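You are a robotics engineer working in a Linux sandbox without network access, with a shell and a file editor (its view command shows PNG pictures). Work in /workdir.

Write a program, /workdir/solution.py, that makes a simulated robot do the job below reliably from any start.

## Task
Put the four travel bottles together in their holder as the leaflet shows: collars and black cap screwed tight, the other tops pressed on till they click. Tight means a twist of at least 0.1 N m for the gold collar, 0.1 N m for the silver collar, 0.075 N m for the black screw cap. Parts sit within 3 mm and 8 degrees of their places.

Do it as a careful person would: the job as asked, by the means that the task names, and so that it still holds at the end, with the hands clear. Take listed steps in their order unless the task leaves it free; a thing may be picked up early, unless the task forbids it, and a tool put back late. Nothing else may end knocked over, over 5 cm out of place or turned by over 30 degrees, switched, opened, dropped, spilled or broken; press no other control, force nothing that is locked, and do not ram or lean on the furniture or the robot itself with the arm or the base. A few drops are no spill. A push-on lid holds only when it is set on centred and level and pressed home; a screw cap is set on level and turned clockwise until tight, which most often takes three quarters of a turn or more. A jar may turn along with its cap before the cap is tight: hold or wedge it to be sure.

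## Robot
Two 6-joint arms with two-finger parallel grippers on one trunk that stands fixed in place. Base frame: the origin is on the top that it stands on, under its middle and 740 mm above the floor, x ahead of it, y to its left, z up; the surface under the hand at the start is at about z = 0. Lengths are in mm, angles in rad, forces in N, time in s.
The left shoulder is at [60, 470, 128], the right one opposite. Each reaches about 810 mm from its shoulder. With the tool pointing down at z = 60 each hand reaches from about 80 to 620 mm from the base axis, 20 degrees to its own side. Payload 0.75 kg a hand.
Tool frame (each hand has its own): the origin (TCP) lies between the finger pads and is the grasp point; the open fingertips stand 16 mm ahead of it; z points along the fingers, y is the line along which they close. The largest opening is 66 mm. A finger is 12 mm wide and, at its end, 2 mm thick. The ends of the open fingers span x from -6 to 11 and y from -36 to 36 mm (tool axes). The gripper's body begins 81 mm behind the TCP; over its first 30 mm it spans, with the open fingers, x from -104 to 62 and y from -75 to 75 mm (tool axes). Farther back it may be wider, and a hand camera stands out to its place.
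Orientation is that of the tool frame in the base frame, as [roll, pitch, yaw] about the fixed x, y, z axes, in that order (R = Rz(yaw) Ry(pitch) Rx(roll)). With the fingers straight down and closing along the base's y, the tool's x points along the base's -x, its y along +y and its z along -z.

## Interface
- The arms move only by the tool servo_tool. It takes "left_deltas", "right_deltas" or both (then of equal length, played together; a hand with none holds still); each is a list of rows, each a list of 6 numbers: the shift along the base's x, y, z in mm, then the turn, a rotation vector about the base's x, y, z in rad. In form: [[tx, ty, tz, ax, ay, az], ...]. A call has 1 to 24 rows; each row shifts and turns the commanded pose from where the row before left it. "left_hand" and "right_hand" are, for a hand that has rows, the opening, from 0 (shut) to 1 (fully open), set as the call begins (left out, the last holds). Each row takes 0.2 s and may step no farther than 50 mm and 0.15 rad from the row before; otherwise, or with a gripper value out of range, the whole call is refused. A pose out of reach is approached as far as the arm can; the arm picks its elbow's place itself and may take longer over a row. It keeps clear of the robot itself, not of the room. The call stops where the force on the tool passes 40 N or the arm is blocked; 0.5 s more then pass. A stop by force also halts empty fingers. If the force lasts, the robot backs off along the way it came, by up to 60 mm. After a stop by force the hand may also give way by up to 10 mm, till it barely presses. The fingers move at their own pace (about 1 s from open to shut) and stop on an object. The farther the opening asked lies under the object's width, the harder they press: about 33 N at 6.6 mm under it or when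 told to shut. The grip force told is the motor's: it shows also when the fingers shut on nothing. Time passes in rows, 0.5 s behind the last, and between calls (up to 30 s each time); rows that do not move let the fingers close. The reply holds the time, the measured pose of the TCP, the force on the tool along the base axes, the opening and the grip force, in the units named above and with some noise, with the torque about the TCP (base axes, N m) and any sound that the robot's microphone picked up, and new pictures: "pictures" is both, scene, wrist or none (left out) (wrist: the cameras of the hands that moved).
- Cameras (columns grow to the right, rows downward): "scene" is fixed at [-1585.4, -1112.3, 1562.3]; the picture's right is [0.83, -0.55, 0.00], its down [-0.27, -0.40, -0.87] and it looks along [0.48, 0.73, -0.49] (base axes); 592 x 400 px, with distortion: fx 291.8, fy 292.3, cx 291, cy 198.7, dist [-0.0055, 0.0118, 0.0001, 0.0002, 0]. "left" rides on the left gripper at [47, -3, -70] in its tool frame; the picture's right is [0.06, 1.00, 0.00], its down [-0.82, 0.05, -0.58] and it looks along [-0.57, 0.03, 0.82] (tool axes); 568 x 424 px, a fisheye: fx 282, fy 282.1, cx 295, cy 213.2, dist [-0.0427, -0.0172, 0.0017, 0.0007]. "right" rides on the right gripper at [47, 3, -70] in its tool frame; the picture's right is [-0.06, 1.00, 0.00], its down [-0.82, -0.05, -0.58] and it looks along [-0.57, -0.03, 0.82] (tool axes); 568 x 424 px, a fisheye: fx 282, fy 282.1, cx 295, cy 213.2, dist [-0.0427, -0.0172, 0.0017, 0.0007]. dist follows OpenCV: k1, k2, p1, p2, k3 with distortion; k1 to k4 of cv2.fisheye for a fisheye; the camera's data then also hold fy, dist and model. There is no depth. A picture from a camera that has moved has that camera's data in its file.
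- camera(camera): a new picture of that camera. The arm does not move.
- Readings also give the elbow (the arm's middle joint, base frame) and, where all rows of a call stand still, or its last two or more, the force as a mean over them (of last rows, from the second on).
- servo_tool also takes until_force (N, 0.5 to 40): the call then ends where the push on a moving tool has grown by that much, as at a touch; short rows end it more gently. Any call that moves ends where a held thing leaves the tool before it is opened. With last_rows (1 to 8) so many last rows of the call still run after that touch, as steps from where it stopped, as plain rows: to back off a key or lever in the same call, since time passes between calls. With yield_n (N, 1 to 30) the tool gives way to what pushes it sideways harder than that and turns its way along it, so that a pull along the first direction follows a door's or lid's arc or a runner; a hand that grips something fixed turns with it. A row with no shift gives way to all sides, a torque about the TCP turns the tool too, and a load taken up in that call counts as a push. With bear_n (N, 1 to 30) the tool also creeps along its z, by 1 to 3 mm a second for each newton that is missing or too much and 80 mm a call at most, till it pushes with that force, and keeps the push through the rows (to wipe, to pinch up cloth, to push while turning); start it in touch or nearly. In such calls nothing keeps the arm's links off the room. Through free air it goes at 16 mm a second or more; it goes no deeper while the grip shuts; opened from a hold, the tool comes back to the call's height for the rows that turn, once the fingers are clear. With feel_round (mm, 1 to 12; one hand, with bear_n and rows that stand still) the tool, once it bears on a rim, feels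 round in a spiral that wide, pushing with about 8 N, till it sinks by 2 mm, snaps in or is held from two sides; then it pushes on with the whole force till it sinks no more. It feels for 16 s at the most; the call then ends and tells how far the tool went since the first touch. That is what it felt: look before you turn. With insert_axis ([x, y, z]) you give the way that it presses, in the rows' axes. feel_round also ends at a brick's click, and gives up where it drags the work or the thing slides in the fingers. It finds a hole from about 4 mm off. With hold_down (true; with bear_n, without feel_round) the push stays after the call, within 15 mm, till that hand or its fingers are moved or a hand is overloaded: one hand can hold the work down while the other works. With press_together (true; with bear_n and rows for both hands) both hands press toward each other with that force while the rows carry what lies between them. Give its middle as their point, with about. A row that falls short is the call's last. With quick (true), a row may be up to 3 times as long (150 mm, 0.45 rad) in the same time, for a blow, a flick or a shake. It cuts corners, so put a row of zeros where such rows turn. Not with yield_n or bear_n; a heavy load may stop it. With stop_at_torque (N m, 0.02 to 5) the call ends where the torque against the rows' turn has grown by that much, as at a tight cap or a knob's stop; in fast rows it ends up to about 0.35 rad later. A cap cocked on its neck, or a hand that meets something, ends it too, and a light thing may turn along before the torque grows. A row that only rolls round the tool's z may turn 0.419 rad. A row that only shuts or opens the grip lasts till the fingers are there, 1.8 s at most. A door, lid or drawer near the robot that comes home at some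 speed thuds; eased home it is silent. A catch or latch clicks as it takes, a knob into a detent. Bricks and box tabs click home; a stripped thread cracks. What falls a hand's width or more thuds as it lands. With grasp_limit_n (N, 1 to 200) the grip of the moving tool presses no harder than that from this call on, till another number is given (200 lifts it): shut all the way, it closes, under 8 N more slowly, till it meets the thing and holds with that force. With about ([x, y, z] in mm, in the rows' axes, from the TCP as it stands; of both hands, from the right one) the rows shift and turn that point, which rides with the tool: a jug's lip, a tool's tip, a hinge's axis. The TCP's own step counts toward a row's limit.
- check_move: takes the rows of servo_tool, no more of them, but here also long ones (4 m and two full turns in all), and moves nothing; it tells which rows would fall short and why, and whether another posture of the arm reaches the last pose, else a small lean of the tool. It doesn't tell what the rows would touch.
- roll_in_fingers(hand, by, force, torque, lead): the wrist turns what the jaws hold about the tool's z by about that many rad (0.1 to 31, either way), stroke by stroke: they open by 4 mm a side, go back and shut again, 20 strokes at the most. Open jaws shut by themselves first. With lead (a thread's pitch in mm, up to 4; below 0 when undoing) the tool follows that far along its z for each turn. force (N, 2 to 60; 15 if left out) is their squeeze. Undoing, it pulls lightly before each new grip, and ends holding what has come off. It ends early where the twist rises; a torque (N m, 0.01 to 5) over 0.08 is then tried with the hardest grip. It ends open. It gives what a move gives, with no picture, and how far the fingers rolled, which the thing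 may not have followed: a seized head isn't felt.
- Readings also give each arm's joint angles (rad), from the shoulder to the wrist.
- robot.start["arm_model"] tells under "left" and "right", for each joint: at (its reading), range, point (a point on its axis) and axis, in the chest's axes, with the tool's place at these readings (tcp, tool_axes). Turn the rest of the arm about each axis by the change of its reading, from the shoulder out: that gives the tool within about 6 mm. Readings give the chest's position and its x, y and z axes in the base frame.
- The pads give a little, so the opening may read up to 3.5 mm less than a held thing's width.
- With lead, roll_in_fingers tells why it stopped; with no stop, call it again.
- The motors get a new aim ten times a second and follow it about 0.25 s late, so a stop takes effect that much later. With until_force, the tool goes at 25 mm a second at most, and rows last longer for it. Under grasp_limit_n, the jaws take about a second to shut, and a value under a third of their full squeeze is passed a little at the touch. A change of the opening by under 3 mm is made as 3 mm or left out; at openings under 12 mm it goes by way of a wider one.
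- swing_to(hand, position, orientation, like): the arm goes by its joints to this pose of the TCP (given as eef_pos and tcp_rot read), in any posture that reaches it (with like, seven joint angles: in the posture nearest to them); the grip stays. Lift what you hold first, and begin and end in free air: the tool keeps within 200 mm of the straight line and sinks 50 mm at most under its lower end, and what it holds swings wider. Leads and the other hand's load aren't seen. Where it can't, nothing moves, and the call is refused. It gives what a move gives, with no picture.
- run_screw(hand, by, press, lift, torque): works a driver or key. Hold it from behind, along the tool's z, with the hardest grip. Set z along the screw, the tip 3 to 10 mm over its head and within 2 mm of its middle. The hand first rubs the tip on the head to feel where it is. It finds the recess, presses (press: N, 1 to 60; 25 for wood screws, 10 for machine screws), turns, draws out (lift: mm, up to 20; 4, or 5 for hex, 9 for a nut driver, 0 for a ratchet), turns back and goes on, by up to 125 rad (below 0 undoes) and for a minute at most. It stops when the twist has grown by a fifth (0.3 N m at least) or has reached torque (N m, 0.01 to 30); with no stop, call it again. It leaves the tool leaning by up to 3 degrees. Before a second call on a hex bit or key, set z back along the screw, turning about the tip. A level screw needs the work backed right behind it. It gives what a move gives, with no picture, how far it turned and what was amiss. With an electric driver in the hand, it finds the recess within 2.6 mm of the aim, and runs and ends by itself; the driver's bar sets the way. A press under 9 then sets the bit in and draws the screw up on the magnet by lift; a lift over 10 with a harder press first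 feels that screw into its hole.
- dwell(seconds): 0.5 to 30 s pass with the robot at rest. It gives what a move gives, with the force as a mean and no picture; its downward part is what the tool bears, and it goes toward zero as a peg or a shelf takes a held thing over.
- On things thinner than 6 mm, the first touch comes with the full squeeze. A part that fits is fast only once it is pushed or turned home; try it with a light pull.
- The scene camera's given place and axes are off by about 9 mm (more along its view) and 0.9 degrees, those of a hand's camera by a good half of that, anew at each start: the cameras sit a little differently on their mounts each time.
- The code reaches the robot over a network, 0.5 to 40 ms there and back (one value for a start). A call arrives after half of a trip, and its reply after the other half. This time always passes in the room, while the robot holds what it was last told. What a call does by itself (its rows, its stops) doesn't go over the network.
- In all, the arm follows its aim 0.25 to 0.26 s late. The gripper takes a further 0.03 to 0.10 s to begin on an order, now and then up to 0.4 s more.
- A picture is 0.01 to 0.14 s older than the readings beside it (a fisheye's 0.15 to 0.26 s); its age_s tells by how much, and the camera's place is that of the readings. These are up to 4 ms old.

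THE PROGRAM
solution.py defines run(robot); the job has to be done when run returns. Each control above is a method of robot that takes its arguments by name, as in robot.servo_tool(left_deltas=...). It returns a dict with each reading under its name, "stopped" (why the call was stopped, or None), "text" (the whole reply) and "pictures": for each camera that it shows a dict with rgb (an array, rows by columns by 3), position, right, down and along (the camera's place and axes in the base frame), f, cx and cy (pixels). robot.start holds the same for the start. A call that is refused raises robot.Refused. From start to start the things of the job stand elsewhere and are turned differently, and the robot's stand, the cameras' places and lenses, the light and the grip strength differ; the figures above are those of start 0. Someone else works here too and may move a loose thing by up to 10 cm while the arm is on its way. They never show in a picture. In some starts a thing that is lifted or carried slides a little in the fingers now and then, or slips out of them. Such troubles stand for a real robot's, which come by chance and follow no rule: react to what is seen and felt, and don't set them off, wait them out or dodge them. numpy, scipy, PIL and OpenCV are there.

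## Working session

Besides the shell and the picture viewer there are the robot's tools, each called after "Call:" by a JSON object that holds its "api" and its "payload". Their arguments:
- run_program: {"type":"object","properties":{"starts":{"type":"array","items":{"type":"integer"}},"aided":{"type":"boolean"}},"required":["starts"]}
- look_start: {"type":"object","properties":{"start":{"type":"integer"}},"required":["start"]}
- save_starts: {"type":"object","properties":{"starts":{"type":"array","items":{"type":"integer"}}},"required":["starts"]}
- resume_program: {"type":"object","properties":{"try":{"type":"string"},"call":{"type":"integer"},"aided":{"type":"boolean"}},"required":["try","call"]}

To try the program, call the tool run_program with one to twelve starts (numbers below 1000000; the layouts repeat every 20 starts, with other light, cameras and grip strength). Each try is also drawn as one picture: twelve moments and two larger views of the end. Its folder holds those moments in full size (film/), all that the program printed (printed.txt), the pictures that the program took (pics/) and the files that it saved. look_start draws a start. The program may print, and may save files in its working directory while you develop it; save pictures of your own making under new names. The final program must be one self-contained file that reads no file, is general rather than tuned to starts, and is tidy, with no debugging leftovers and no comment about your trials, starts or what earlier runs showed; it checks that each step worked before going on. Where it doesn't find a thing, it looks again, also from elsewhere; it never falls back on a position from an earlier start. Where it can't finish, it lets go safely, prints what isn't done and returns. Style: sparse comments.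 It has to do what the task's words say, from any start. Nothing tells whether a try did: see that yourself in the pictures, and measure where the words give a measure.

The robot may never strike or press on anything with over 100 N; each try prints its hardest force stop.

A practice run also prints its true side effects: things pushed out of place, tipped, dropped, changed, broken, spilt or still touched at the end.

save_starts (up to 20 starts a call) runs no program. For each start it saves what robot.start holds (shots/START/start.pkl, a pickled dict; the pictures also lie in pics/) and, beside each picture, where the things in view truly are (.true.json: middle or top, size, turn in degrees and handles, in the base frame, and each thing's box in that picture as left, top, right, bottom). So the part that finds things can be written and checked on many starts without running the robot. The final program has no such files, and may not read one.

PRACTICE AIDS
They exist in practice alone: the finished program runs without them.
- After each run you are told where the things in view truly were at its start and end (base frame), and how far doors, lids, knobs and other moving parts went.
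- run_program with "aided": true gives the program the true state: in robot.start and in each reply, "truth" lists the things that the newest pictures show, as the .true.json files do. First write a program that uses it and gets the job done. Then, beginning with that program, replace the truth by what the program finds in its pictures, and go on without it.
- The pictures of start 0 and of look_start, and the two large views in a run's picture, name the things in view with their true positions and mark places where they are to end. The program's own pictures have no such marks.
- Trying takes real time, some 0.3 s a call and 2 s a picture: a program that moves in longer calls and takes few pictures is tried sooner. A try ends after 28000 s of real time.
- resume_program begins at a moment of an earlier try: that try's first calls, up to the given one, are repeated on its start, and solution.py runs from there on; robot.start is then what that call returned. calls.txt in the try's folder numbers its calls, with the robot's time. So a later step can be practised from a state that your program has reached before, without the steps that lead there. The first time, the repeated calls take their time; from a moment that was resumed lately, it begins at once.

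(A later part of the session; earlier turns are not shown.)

```bash
cd /workdir && cat src/c_view.py src/d_scene.py
```

```text
# ---------------------------------------------------------------- pictures

class Lens:
    def __init__(self, picture):
        self.f = np.array([picture['f'], picture['fy']], np.float32)
        self.c = np.array([picture['cx'], picture['cy']], np.float32)
        self.k = [float(k) for k in picture['dist']]
        self.size = np.array(picture['rgb'].shape[1::-1])

    def bend(self, angle):
        t2, k = np.minimum(angle, 1.2) ** 2, self.k
        return angle * (1 + t2 * (k[0] + t2 * (k[1] + t2 * (k[2] + t2 * k[3]))))

    def project(self, P):
        r = np.hypot(P[..., 0], P[..., 1]) + 1e-9
        return P[..., :2] * (self.bend(np.arctan2(r, P[..., 2])) / r)[..., None] * self.f + self.c

    def rays(self, step):
        flat = (np.dstack(np.meshgrid(*[np.arange(0, n + step, step) for n in self.size])) - self.c) / self.f
        angles = np.linspace(0, 1.6, 300)
        angle = np.interp(norm(flat), self.bend(angles), angles)[..., None]
        return np.dstack([unit(flat) * np.sin(angle), np.cos(angle)])

    def shows(self, uv, margin=4):
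        return ((uv > margin) & (uv < self.size - 1 - margin)).all(-1) & (norm(uv - self.c) < .96 * self.f[0] - margin)


def sample(image, uv, how=cv2.INTER_LINEAR):
    uv = uv.astype(np.float32)
    return cv2.remap(image, uv[..., 0], uv[..., 1], how)


def likeness(hsv, look):
    """0 to 1: how well colours suit a look (a row of LOOK_TABLE, or one row for each row of colours)."""
    hue, spread, s_low, s_high, v_low, v_high = np.asarray(look, np.float32).T[..., None]
    h, s, v = hsv[..., 0], hsv[..., 1], hsv[..., 2]
    off = abs((h + 25 * (s - .3) * (hue == LOOKS['gold'][0]) - hue + 180) % 360 - 180)
    worst = np.minimum.reduce([(spread - off) / 6, (s - s_low) / .12, (s_high - s) / .12,
                               (v - v_low) / .12, (v_high - v) / .12])
    return np.clip(worst + .5, 0, 1)


def to_hsv(colours):
    return cv2.cvtColor(np.maximum(colours, 0).astype(np.float32), cv2.COLOR_RGB2HSV)


class View:
    """A hand camera's picture with the readings of its moment."""

    def __init__(self, picture, h, joints, openings):
        self.rgb, self.lens, self.h, self.joints, self.openings = picture['rgb'], Lens(picture), h, joints, openings
        self.grey = np.full(3, 160, np.float32)

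    def balance(self, camera, fallback):
        x, y = np.meshgrid(np.arange(90., 480, 8), np.arange(-500., 500, 8))
        P = apply(inv(camera), np.dstack([x, y, 0 * x]))
        uv = self.lens.project(P)
        colours, seen = sample(self.rgb, uv).astype(np.float32), self.lens.shows(uv, 30)
        level = colours.max(2)
        seen &= (level > 85) & (colours.min(2) > .8 * level)
        if seen.sum() < 40:
            self.grey = fallback
            return
        colours, weight = colours[seen], norm(P[seen]) ** -3
        order = np.argsort(colours.sum(1))
        middle = colours[order[np.searchsorted(np.cumsum(weight[order]), weight.sum() / 2)]].sum()
        self.grey = np.median(colours[abs(colours.sum(1) / middle - 1) < .08], 0)

    def image(self):
        return cv2.GaussianBlur(self.rgb.astype(np.float32), (0, 0), .6) / self.grey


def crossings(shape, T, points, margin):
    """For sight lines to `points` (camera frame): the share of the way at which each enters the shape."""
    eye, rays = -T[:3, 3] @ T[:3, :3], points @ T[:3, :3]
    entry, directions = np.full(len(points), np.inf), unit(rays)
    for solid in shape.solids:
        to_centre = solid.centre - eye
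        near = np.nonzero(to_centre @ to_centre - (directions @ to_centre) ** 2 < (solid.radius + 2 * margin) ** 2)[0]
        if len(near):
            rate = rays[near] @ solid.planes[:, :3].T + 1e-12
            t = (margin - solid.planes[:, :3] @ eye - solid.planes[:, 3]) / rate
            first, last = np.where(rate < 0, t, -np.inf).max(1), np.where(rate > 0, t, np.inf).min(1)
            entry[near] = np.minimum(entry[near], np.where((first < last) & (first > 0), first, np.inf))
    return entry


def outline(lens, shape, T, others, held=False):
    """The shape's visible edge points: pixel, normal in the picture, its rate with the pose, row in shape.edges.

    Of a held part, edges against the dark fingers are left out.
    """
    E = shape.edges
    toward = unit(-T[:3, 3] @ T[:3, :3] - E[:, :3])
    f1, f2, kind = (E[:, 6:9] * toward).sum(1), (E[:, 9:12] * toward).sum(1), E[:, 13]
    inner = np.where(kind == RIM, f1 > .25, (kind == CREASE) & (f1 > .1) & (f2 > 0))
    broad = np.maximum(f1, f2) > np.where(kind == FOOT, .35, 0)
    rows = np.nonzero(inner | (kind != RIM) & (f1 * f2 < 0) & broad)[0]
    P = apply(T, E[rows, :3])
    across = cross(E[rows, 3:6], toward[rows])
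    pixels = E[rows, 12] * norm(across) * lens.f[0] / norm(P) * lens.shows(lens.project(P))
    tally = np.cumsum(pixels) // max(1.5, pixels.sum() / 260)
    keep = np.diff(tally, prepend=0) > 0
    rows, P, across = rows[keep], P[keep], unit(across[keep])
    E, inner = E[rows], inner[rows]
    outward = E[:, 9:12] + E[:, 6:9] * np.where(E[:, 13] == RIM, 0, np.where(inner, -1, 1))[:, None]
    across = (across * np.sign((across * outward).sum(1))[:, None]) @ T[:3, :3].T
    keep = crossings(shape, T, P + .3 * across * ~inner[:, None], 0) > np.where(inner, 1 - 4 / norm(P), 9)
    for other, place in others:
        keep &= crossings(other, place, P, .8) > (1.5 if held and other in FINGERS.values() else 1 - 1.5 / norm(P))
    P, across, rows = P[keep], across[keep], rows[keep]
    uv = lens.project(P)
    along = unit(lens.project(P + .1 * E[keep, 3:6] @ T[:3, :3].T) - uv)
    normal = along[:, ::-1] * [1, -1]
    scale = ((lens.project(P + .1 * across) - uv) * normal).sum(1) * 10
    rate = across * abs(scale)[:, None]
    return uv, normal * np.sign(scale)[:, None], np.c_[rate, cross(P - T[:3, 3], rate)], rows, inner[keep]


def probe(image, uv, normal, looks, inner, reach):
    """The likeliest edges along each normal: offsets and weights, and how well the colour inside suits."""
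    steps = np.arange(-reach - 2, reach + 2.1, .5)
    line = sample(image, uv[:, None] + steps[:, None] * normal[:, None], cv2.INTER_CUBIC)
    hsv = to_hsv(line)
    like = likeness(hsv, LOOK_TABLE[looks])
    slope = norm(line[:, 5:-3] - line[:, 3:-5])
    ratio = (hsv[:, :-8, 2] + .02) / (hsv[:, 8:, 2] + .02)
    names = np.array(LOOK_NAMES)[looks][:, None]
    differs = np.maximum((1 - like[:, 8:]) * (names != 'black'), np.select(
        [names == 'black', inner[:, None] | (names == 'wood'), names == 'silver', names == 'white'],
        [ramp(ratio, .85, .62), ramp(ratio, 1.04, 1.14), .8 + 0 * ratio, ramp(ratio, .6, 1.15)], 0))
    like = np.maximum(like, (names == 'gold') * ramp(hsv[..., 2], 1.2, 1.35))
    weight = like[:, :-8] * differs * slope / (slope + .06) * ramp(slope, .015, .04)
    weight *= .4 + .6 * slope / (slope.max(1, keepdims=True) + 1e-6)
    weight[:, 1:-1] *= (slope[:, 1:-1] >= slope[:, :-2]) & (slope[:, 1:-1] > slope[:, 2:])
    i, j = np.arange(len(uv))[:, None], np.argsort(-weight[:, 1:-1], axis=1)[:, :4] + 1
    before, peak, after = slope[i, j - 1], slope[i, j], slope[i, j + 1]
    offset = steps[j + 4] + np.clip(.25 * (before - after) / np.minimum(before - 2 * peak + after, -1e-6), -.5, .5)
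    return offset, weight[i, j], like[:, len(steps) // 2 - 4]


def likeliest(offset, weight, J, S):
    """The pose step with most edges behind it, out of a grid along the least known directions; and the grid's pitch."""
    values, vectors = np.linalg.eigh(S)
    root = vectors * np.sqrt(np.maximum(values, 0))
    _, sizes, directions = np.linalg.svd(J @ root / len(J) ** .5, full_matrices=False)
    axes = [np.linspace(-3, 3, n) if n > 1 else [0] for n in np.minimum(2 * (2 * sizes[:3]).astype(int) + 1, (19, 15, 7))]
    grid = np.stack(np.meshgrid(*axes), -1).reshape(-1, 3)
    steps, few = grid @ directions[:3] @ root.T, slice(None, None, 1 + len(J) // 70)
    pitch = max(1., sizes[0] / 4, sizes[1] / 3, sizes[2] / 1.5, sizes[3])
    miss = (offset[few] - (steps @ J[few].T)[..., None]) / pitch
    support = (np.sqrt(weight[few]) / (1 + miss ** 2 / 2) ** 2).max(2).mean(1)
    return steps[np.argmax(support - .006 * (grid ** 2).sum(1))], pitch


class Fit:
    """A shape's pose in the camera frame, drawn onto the edges in the picture from a guess with covariance S.

    Besides the pose it allows for blur that widens the outline, and for a small shift and stretch of the picture.
    """

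    def __init__(self, lens, image, shape, guess, S, others, held=False):
        self.quality, self.count, self.surprise, self.T = 0., 0, 0., guess
        prior = np.diag(np.r_[np.zeros(6), .35, .25, .25, .002] ** 2)
        prior[:6, :6] = S
        z, blur = np.zeros(10), None
        for _ in range(6):
            self.T, at = nudged(guess, z), np.r_[z[:6], np.zeros(4)]
            uv, normal, J, rows, inner = outline(lens, shape, self.T, others, held)
            if len(uv) < 12:
                return
            first = blur is None
            if first:
                blur = float(np.clip(np.sqrt(np.percentile((J @ S * J).sum(1), 90)), 1.6, 12))
            slop = np.hypot(.45, shape.edges[rows, 15] * norm(J[:, :3]))
            J = np.c_[J, ~inner, normal, ((uv - lens.c) * normal).sum(1)]
            looks = shape.edges[rows, 14].astype(int)
            if held:
                looks[looks == LOOK_NAMES.index('white')] = LOOK_NAMES.index('silver')
            offset, weight, inside = probe(image, uv, normal, looks, inner, math.ceil(2.5 * blur + 2))
            if first:
                z[:6], pitch = likeliest(offset, weight, J[:, :6], S)
                blur = min(blur, 1.6 * pitch)
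            for sigma in np.hypot(np.outer([1, .8, .6, .45], blur), slop):
                miss = (offset - (J @ (z - at))[:, None]) / sigma[:, None]
                w = weight / (1 + miss ** 2 / 6) ** 3.5
                total = w.sum(1)
                target = (w * offset).sum(1) / (total + 1e-9)
                trust = total / (total + .1) * min(1, 100 / len(uv)) / sigma ** 2
                A, b = (J.T * trust) @ J, J.T @ (trust * target)
                z = prior @ np.linalg.solve(np.eye(10) + A @ prior, b + A @ at)
            if blur <= .8 and abs(J[:, :6] @ (z - at)[:6]).max() < .7:
                break
            blur = max(.8, .45 * blur)
        gain = A[:6, 6:] @ np.linalg.inv(A[6:, 6:] + np.linalg.inv(prior[6:, 6:]))
        self.information, self.pull = A[:6, :6] - gain @ A[6:, :6], b[:6] - gain @ b[6:]
        miss = (offset - (J @ (z - at))[:, None]) / np.hypot(slop, .9)[:, None]
        self.found = (ramp(weight, .03, .2) * np.exp(-.5 * miss ** 2)).max(1)
        self.rows, self.count = rows, len(rows)
        self.quality, self.filled = self.found.mean(), inside.mean()
        self.surprise = float(z[:6] @ np.linalg.solve(S + 1e-8 * np.eye(6), z[:6]))
# ---------------------------------------------------------------- where things and hands truly are

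# For each arm: joint zeros, joint flex under load, base pose, camera mount, and what the model leaves out.
ZERO, FLEX, BASE, MOUNT, REST = slice(0, 6), slice(6, 10), slice(10, 16), slice(16, 22), slice(22, 28)
ARM_SIGMA = np.r_[np.array([1.5, 1.2, 1.2, 4, 1.5, 2.5, .4, .8, 1, 1]) * DEG, 3, 3, 2, [.4 * DEG] * 3,
                  5, 5, 5, [.9 * DEG] * 3, .7, .7, .7, [.2 * DEG] * 3]


def spread(shift, turn):
    """Covariance of a pose from its deviations in mm and degrees."""
    return np.diag(np.r_[np.broadcast_to(shift, 3), np.broadcast_to(turn, 3) * DEG] ** 2)


def both(R):
    return np.kron(np.eye(2), R)


class Body:
    """T is the pose on the table, or in the tool's frame while a hand holds it; None while it is lost."""

    def __init__(self, name, shape):
        self.name, self.shape, self.T, self.hand, self.at = name, shape, None, None, None


class Scene:
    """One Kalman filter over both arms' errors and all bodies' poses."""

    def __init__(self, link, bodies):
        self.link, self.bodies = link, bodies
        self.at = {h: slice(28 * i, 28 * i + 28) for i, h in enumerate(HANDS)}
        for i, body in enumerate(bodies):
            body.at = slice(56 + 6 * i, 62 + 6 * i)
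        self.x = np.zeros(56)
        self.P = np.diag(np.r_[ARM_SIGMA, ARM_SIGMA, np.zeros(6 * len(bodies))] ** 2)
        self.seen_from = {h: link.joints(h) for h in HANDS}
        self.mounts, self.grey = {}, {h: np.full(3, 160, np.float32) for h in HANDS}
        self.jaws = {h: Body('jaws', JAWS) for h in HANDS}
        for h in HANDS:
            picture, reply = link.reply['pictures'][h], link.reply
            u, _, vt = np.linalg.svd(np.array([picture['right'], picture['down'], picture['along']]).T)
            tool = pose(Rotation.from_euler('xyz', reply[h + '_tcp_rot']).as_matrix(), reply[h + '_eef_pos'])
            self.mounts[h] = inv(tool) @ pose(u @ vt, picture['position'])
            self.jaws[h].T, self.jaws[h].hand = np.eye(4), h

    def kept(self, h, q):
        moved = norm(q - self.seen_from[h])
        return math.exp(-(moved + .03 * (moved > 0)) / .4)

    def tool(self, h, q=None):
        """The true tool pose at these joint readings, and its rate with the state."""
        q = self.link.joints(h) if q is None else q
        x, load, kept = self.x[self.at[h]], gravity_load(h, q)[1:5], self.kept(h, q)
        true = q + x[ZERO] + np.r_[0, x[FLEX] * load, 0]
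        T, rates = shifted(fk(h, true), -shoulder(h)), jacobian(h, true)
        J = np.zeros((6, len(self.P)))
        J[:, self.at[h]] = np.c_[rates, rates[:, 1:5] * load, carry_over(T[:3, 3]), np.zeros((6, 6)), kept * np.eye(6)]
        return nudged(pose(rot(x[BASE][3:]), shoulder(h) + x[BASE][:3]) @ T, kept * x[REST]), J

    def joints_for(self, h, goal):
        """The readings at which the true tool stands at `goal`; None if out of reach."""
        x = self.x[self.at[h]]
        goal = shifted(inv(pose(rot(x[BASE][3:]), shoulder(h) + x[BASE][:3])) @ goal, shoulder(h))
        q = ik(h, goal)
        for _ in range(2):
            if q is None:
                return None
            true = ik(h, nudged(goal, -self.kept(h, q) * x[REST]))
            q = None if true is None else true - x[ZERO] - np.r_[0, x[FLEX] * gravity_load(h, q)[1:5], 0]
        return q if slack(q) > 0 else None

    def riding(self, h, q, T, at):
        tool, J = self.tool(h, q)
        J = carry_over(tool[:3, :3] @ T[:3, 3]) @ J
        if at:
            J[:, at] += both(tool[:3, :3])
        return tool @ T, J

    def mount(self, h):
        return nudged(self.mounts[h], self.x[self.at[h]][MOUNT])

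    def camera(self, view):
        first = self.at[view.h].start + MOUNT.start
        return self.riding(view.h, view.joints[view.h], self.mount(view.h), slice(first, first + 6))

    def placed(self, body, view=None):
        if body.hand:
            return self.riding(body.hand, view and view.joints[body.hand], body.T, body.at)
        J = np.zeros((6, len(self.P)))
        J[:, body.at] = np.eye(6)
        return body.T, J

    def relative(self, view, body):
        (C, JC), (T, JT) = self.camera(view), self.placed(body, view)
        return inv(C) @ T, both(C[:3, :3].T) @ (JT - carry_over(T[:3, 3] - C[:3, 3]) @ JC)

    def put(self, body, T, noise, J=None, hand=None):
        """Gives the body a new pose whose error is J times the state's error, plus noise."""
        J = np.zeros((6, len(self.P))) if J is None else J
        rows = J @ self.P
        own = rows @ J.T + noise
        self.P[body.at], self.P[:, body.at] = rows, rows.T
        self.P[body.at, body.at] = own
        body.T, body.hand = T, hand

    def put_on(self, body, parent, T, noise):
        J = carry_over(parent.T[:3, :3] @ T[:3, 3]) @ self.placed(parent)[1]
        self.put(body, parent.T @ T, noise, J)

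    def put_in_hand(self, body, h, noise):
        self.arrive(h, self.link.joints(h))
        (tool, JH), (T, JT) = self.tool(h), self.placed(body)
        J = both(tool[:3, :3].T) @ (JT - carry_over(T[:3, 3] - tool[:3, 3]) @ JH)
        self.put(body, inv(tool) @ T, noise, J, h)

    def let_go(self, body, noise):
        self.arrive(body.hand, self.link.joints(body.hand))
        T, J = self.placed(body)
        self.put(body, T, noise, J)

    def know(self, body, H, miss, sigma):
        """Takes in that H times a twist of the body's pose should be `miss`."""
        PH = self.P[:, body.at] @ H.T
        gain = PH @ np.linalg.inv(H @ PH[body.at] + np.diag(np.square(sigma)))
        self.move_by(gain @ miss)
        self.P = self.P - gain @ PH.T

    def arrive(self, h, q):
        kept, first = self.kept(h, q), self.at[h].start + REST.start
        rest = slice(first, first + 6)
        self.x[rest] *= kept
        self.P[rest] *= kept
        self.P[:, rest] *= kept
        self.P[rest, rest] += np.diag((1 - kept ** 2) * ARM_SIGMA[REST] ** 2)
        self.seen_from[h] = q

    def view(self, h, picture):
        view = View(picture, h, {k: self.link.joints(k) for k in HANDS}, {k: self.link.opening(k) for k in HANDS})
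        view.balance(self.camera(view)[0], self.grey[h])
        self.grey[h] = view.grey
        return view

    def hands_in(self, view):
        for h in HANDS:
            tool = self.tool(h, view.joints[h])[0]
            for side, shape in FINGERS.items():
                yield shape, tool @ pose(p=(0, side * view.openings[h] / 2, 0))
            if h != view.h:
                yield WRIST_PARTS, tool

    def others(self, view, body=None):
        """Everything else that can be in the way of the view, in the camera's frame."""
        into = inv(self.camera(view)[0])
        shapes = [(b.shape, self.placed(b, view)[0]) for b in self.bodies if b is not body and b.T is not None]
        return [(shape, into @ T) for shape, T in shapes + list(self.hands_in(view))]

    def fit(self, view, image, body, noise=0.):
        self.arrive(view.h, view.joints[view.h])
        T, H = self.relative(view, body)
        into = both(T[:3, :3] @ body.T[:3, :3].T)
        S = H @ self.P @ H.T + into @ (noise + np.zeros((6, 6))) @ into.T
        others = [] if body.shape is JAWS else self.others(view, body)
        return Fit(view.lens, image, body.shape, T, S, others, body.hand == view.h)

    def move_by(self, step):
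        self.x = self.x + step[:56]
        for body in self.bodies:
            if body.T is not None and step[body.at].any():
                body.T = nudged(body.T, step[body.at])

    def mismatch(self, view, body, fit):
        """Chi-square of a fit against the scene as it stands."""
        T, H = self.relative(view, body)
        A, pull = fit.information, fit.pull - fit.information @ twist_to(fit.T, T)
        return pull @ np.linalg.solve(A + A @ H @ self.P @ H.T @ A + np.linalg.inv(spread(3, 10)), pull)

    def absorb(self, view, body, fit):
        self.arrive(view.h, view.joints[view.h])
        total = np.zeros(len(self.P))
        for _ in range(4):
            T, H = self.relative(view, body)
            PH = self.P @ H.T
            gain = PH @ np.linalg.inv(np.eye(6) + fit.information @ H @ PH)
            step = gain @ (fit.pull - fit.information @ (twist_to(fit.T, T) - H @ total)) - total
            total += step
            self.move_by(step)
            if norm((H @ step)[3:]) < .01:
                break
        self.P = self.P - gain @ fit.information @ PH.T
        self.P = (self.P + self.P.T) / 2

    def memo(self):
        return self.x.copy(), self.P.copy(), dict(self.seen_from), [(b.T, b.hand) for b in self.bodies]

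    def restore(self, memo):
        self.x, self.P, self.seen_from = memo[0].copy(), memo[1].copy(), dict(memo[2])
        for body, (T, hand) in zip(self.bodies, memo[3]):
            body.T, body.hand = T, hand
```

```bash
cd /workdir && cat > /tmp/piv.py <<'E'
import glob,re
for f in sorted(glob.glob('/workdir/runs/0[23]*/out.txt')):
    part=None; touched=False; first=True
    for l in open(f):
        m=re.search(r'\] (.*) take (\w+) (.*?) \[',l)
        if m: part=m.group(1)+' '+m.group(3); touched=False; first=True
        if ' peck ' in l or 'press' in l: touched=True
        m=re.search(r'^\[(\d+).*in hand off (\[.*?\]) (\d+)deg \[.*tilt(\d+)\] \(.*z(-?\d+) .*tilt(\d+)\)',l)
        if m and first and (int(m.group(3))>=5 or 5<=abs(int(m.group(4))-int(m.group(6)))<150):
            first=False
            print(f.split('/')[-2],m.group(1),part,'touched' if touched else 'FREE',m.group(2),'pivot',m.group(3),'est',m.group(4),'true',m.group(6),'z',m.group(5))
E
python /tmp/piv.py | cut -c1-130
```

```text
020_start56 270 silver collar -30 touched [ 0.5 -0.1 -1. ] pivot 11 est 10 true 4 z 86
020_start58 285 silver collar 0 touched [1.  0.2 1.1] pivot 0 est 0 true 6 z 81
021_start61 255 gold collar 0 touched [1.3 0.  0.6] pivot 9 est 11 true 12 z 86
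021_start67 478 blue cap -60 FREE [-0.7  0.1  3.5] pivot 11 est 12 true 0 z 131
021_start69 562 silver collar 0 touched [ 1.   0.  -1.3] pivot 5 est 2 true 4 z 81
028_start71 193 gold collar 0 touched [-0.2 -0.   4.4] pivot 7 est 8 true 10 z 85
028_start74 507 blue cap -52 touched [-1.5 -0.3 -2.3] pivot 6 est 2 true 179 z 115
028_start87 476 spray head -15 FREE [-1.4  0.  -0.2] pivot 12 est 12 true 1 z 126
028_start89 276 silver collar 0 touched [-0.6  0.1 -0.1] pivot 0 est 0 true 5 z 81
031_start127 287 silver collar 0 FREE [-7.7  0.9  7. ] pivot 31 est 32 true 1 z 83
031_start91 543 blue cap -60 touched [3.3 0.  5.6] pivot 0 est 1 true 6 z 86
031_start92 163 gold collar 0 touched [-0.1 -0.1 -0.2] pivot 13 est 15 true 16 z 83
031_start99 187 gold collar 15 touched [-1.2 -0.   0.7] pivot 8 est 9 true 10 z 85
031_start99 517 blue cap ('ends', -1) FREE [ 0.5 -1.  -0.5] pivot 3 est 87 true 92 z 19
032_start141 762 spray head 60 FREE [ 0.3 -0.1 -1. ] pivot 11 est 11 true 6 z 124
032_start142 713 red bulb 60 FREE [-4.4  0.3  5.9] pivot 7 est 6 true 2 z 114
032_start143 326 gold collar 0 touched [-0.6 -0.2 -0.9] pivot 7 est 10 true 11 z 85
032_start145 168 roller bottle ('body', -110) FREE [ 2.4  0.1 -2.8] pivot 17 est 107 true 108 z 10
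032_start145 530 spray head -15 FREE [-1.  -0.1 -0.7] pivot 10 est 10 true 0 z 110
032_start149 535 silver collar -60 touched [-9.5  2.  19.7] pivot 14 est 14 true 179 z 82
032_start154 624 silver collar 125 FREE [-1.1  0.1  1.2] pivot 0 est 89 true 139 z 19
032_start154 662 silver collar -45 FREE [-1.9  0.3  4.2] pivot 6 est 4 true 2 z 96
033_start164 177 gold collar 0 touched [-0.7  0.  -0.4] pivot 7 est 10 true 11 z 85
033_start164 365 black screw cap 52 FREE [-0.5 -0.2  1.9] pivot 5 est 5 true 1 z 103
033_start166 582 spray head 15 touched [ -1.1  -0.3 -13.1] pivot 1 est 20 true 15 z 114
033_start169 564 blue cap -52 FREE [ 0.7 -0.1  1. ] pivot 9 est 9 true 0 z 131
034_start191 494 red bulb -52 FREE [ 1.6 -0.8 10.9] pivot 26 est 27 true 1 z 110
034_start193 268 silver collar -15 FREE [-1.   0.  -1.5] pivot 5 est 1 true 4 z 98
034_start196 172 gold collar 0 touched [ 1.5 -0.1 -0.8] pivot 7 est 9 true 9 z 88
```

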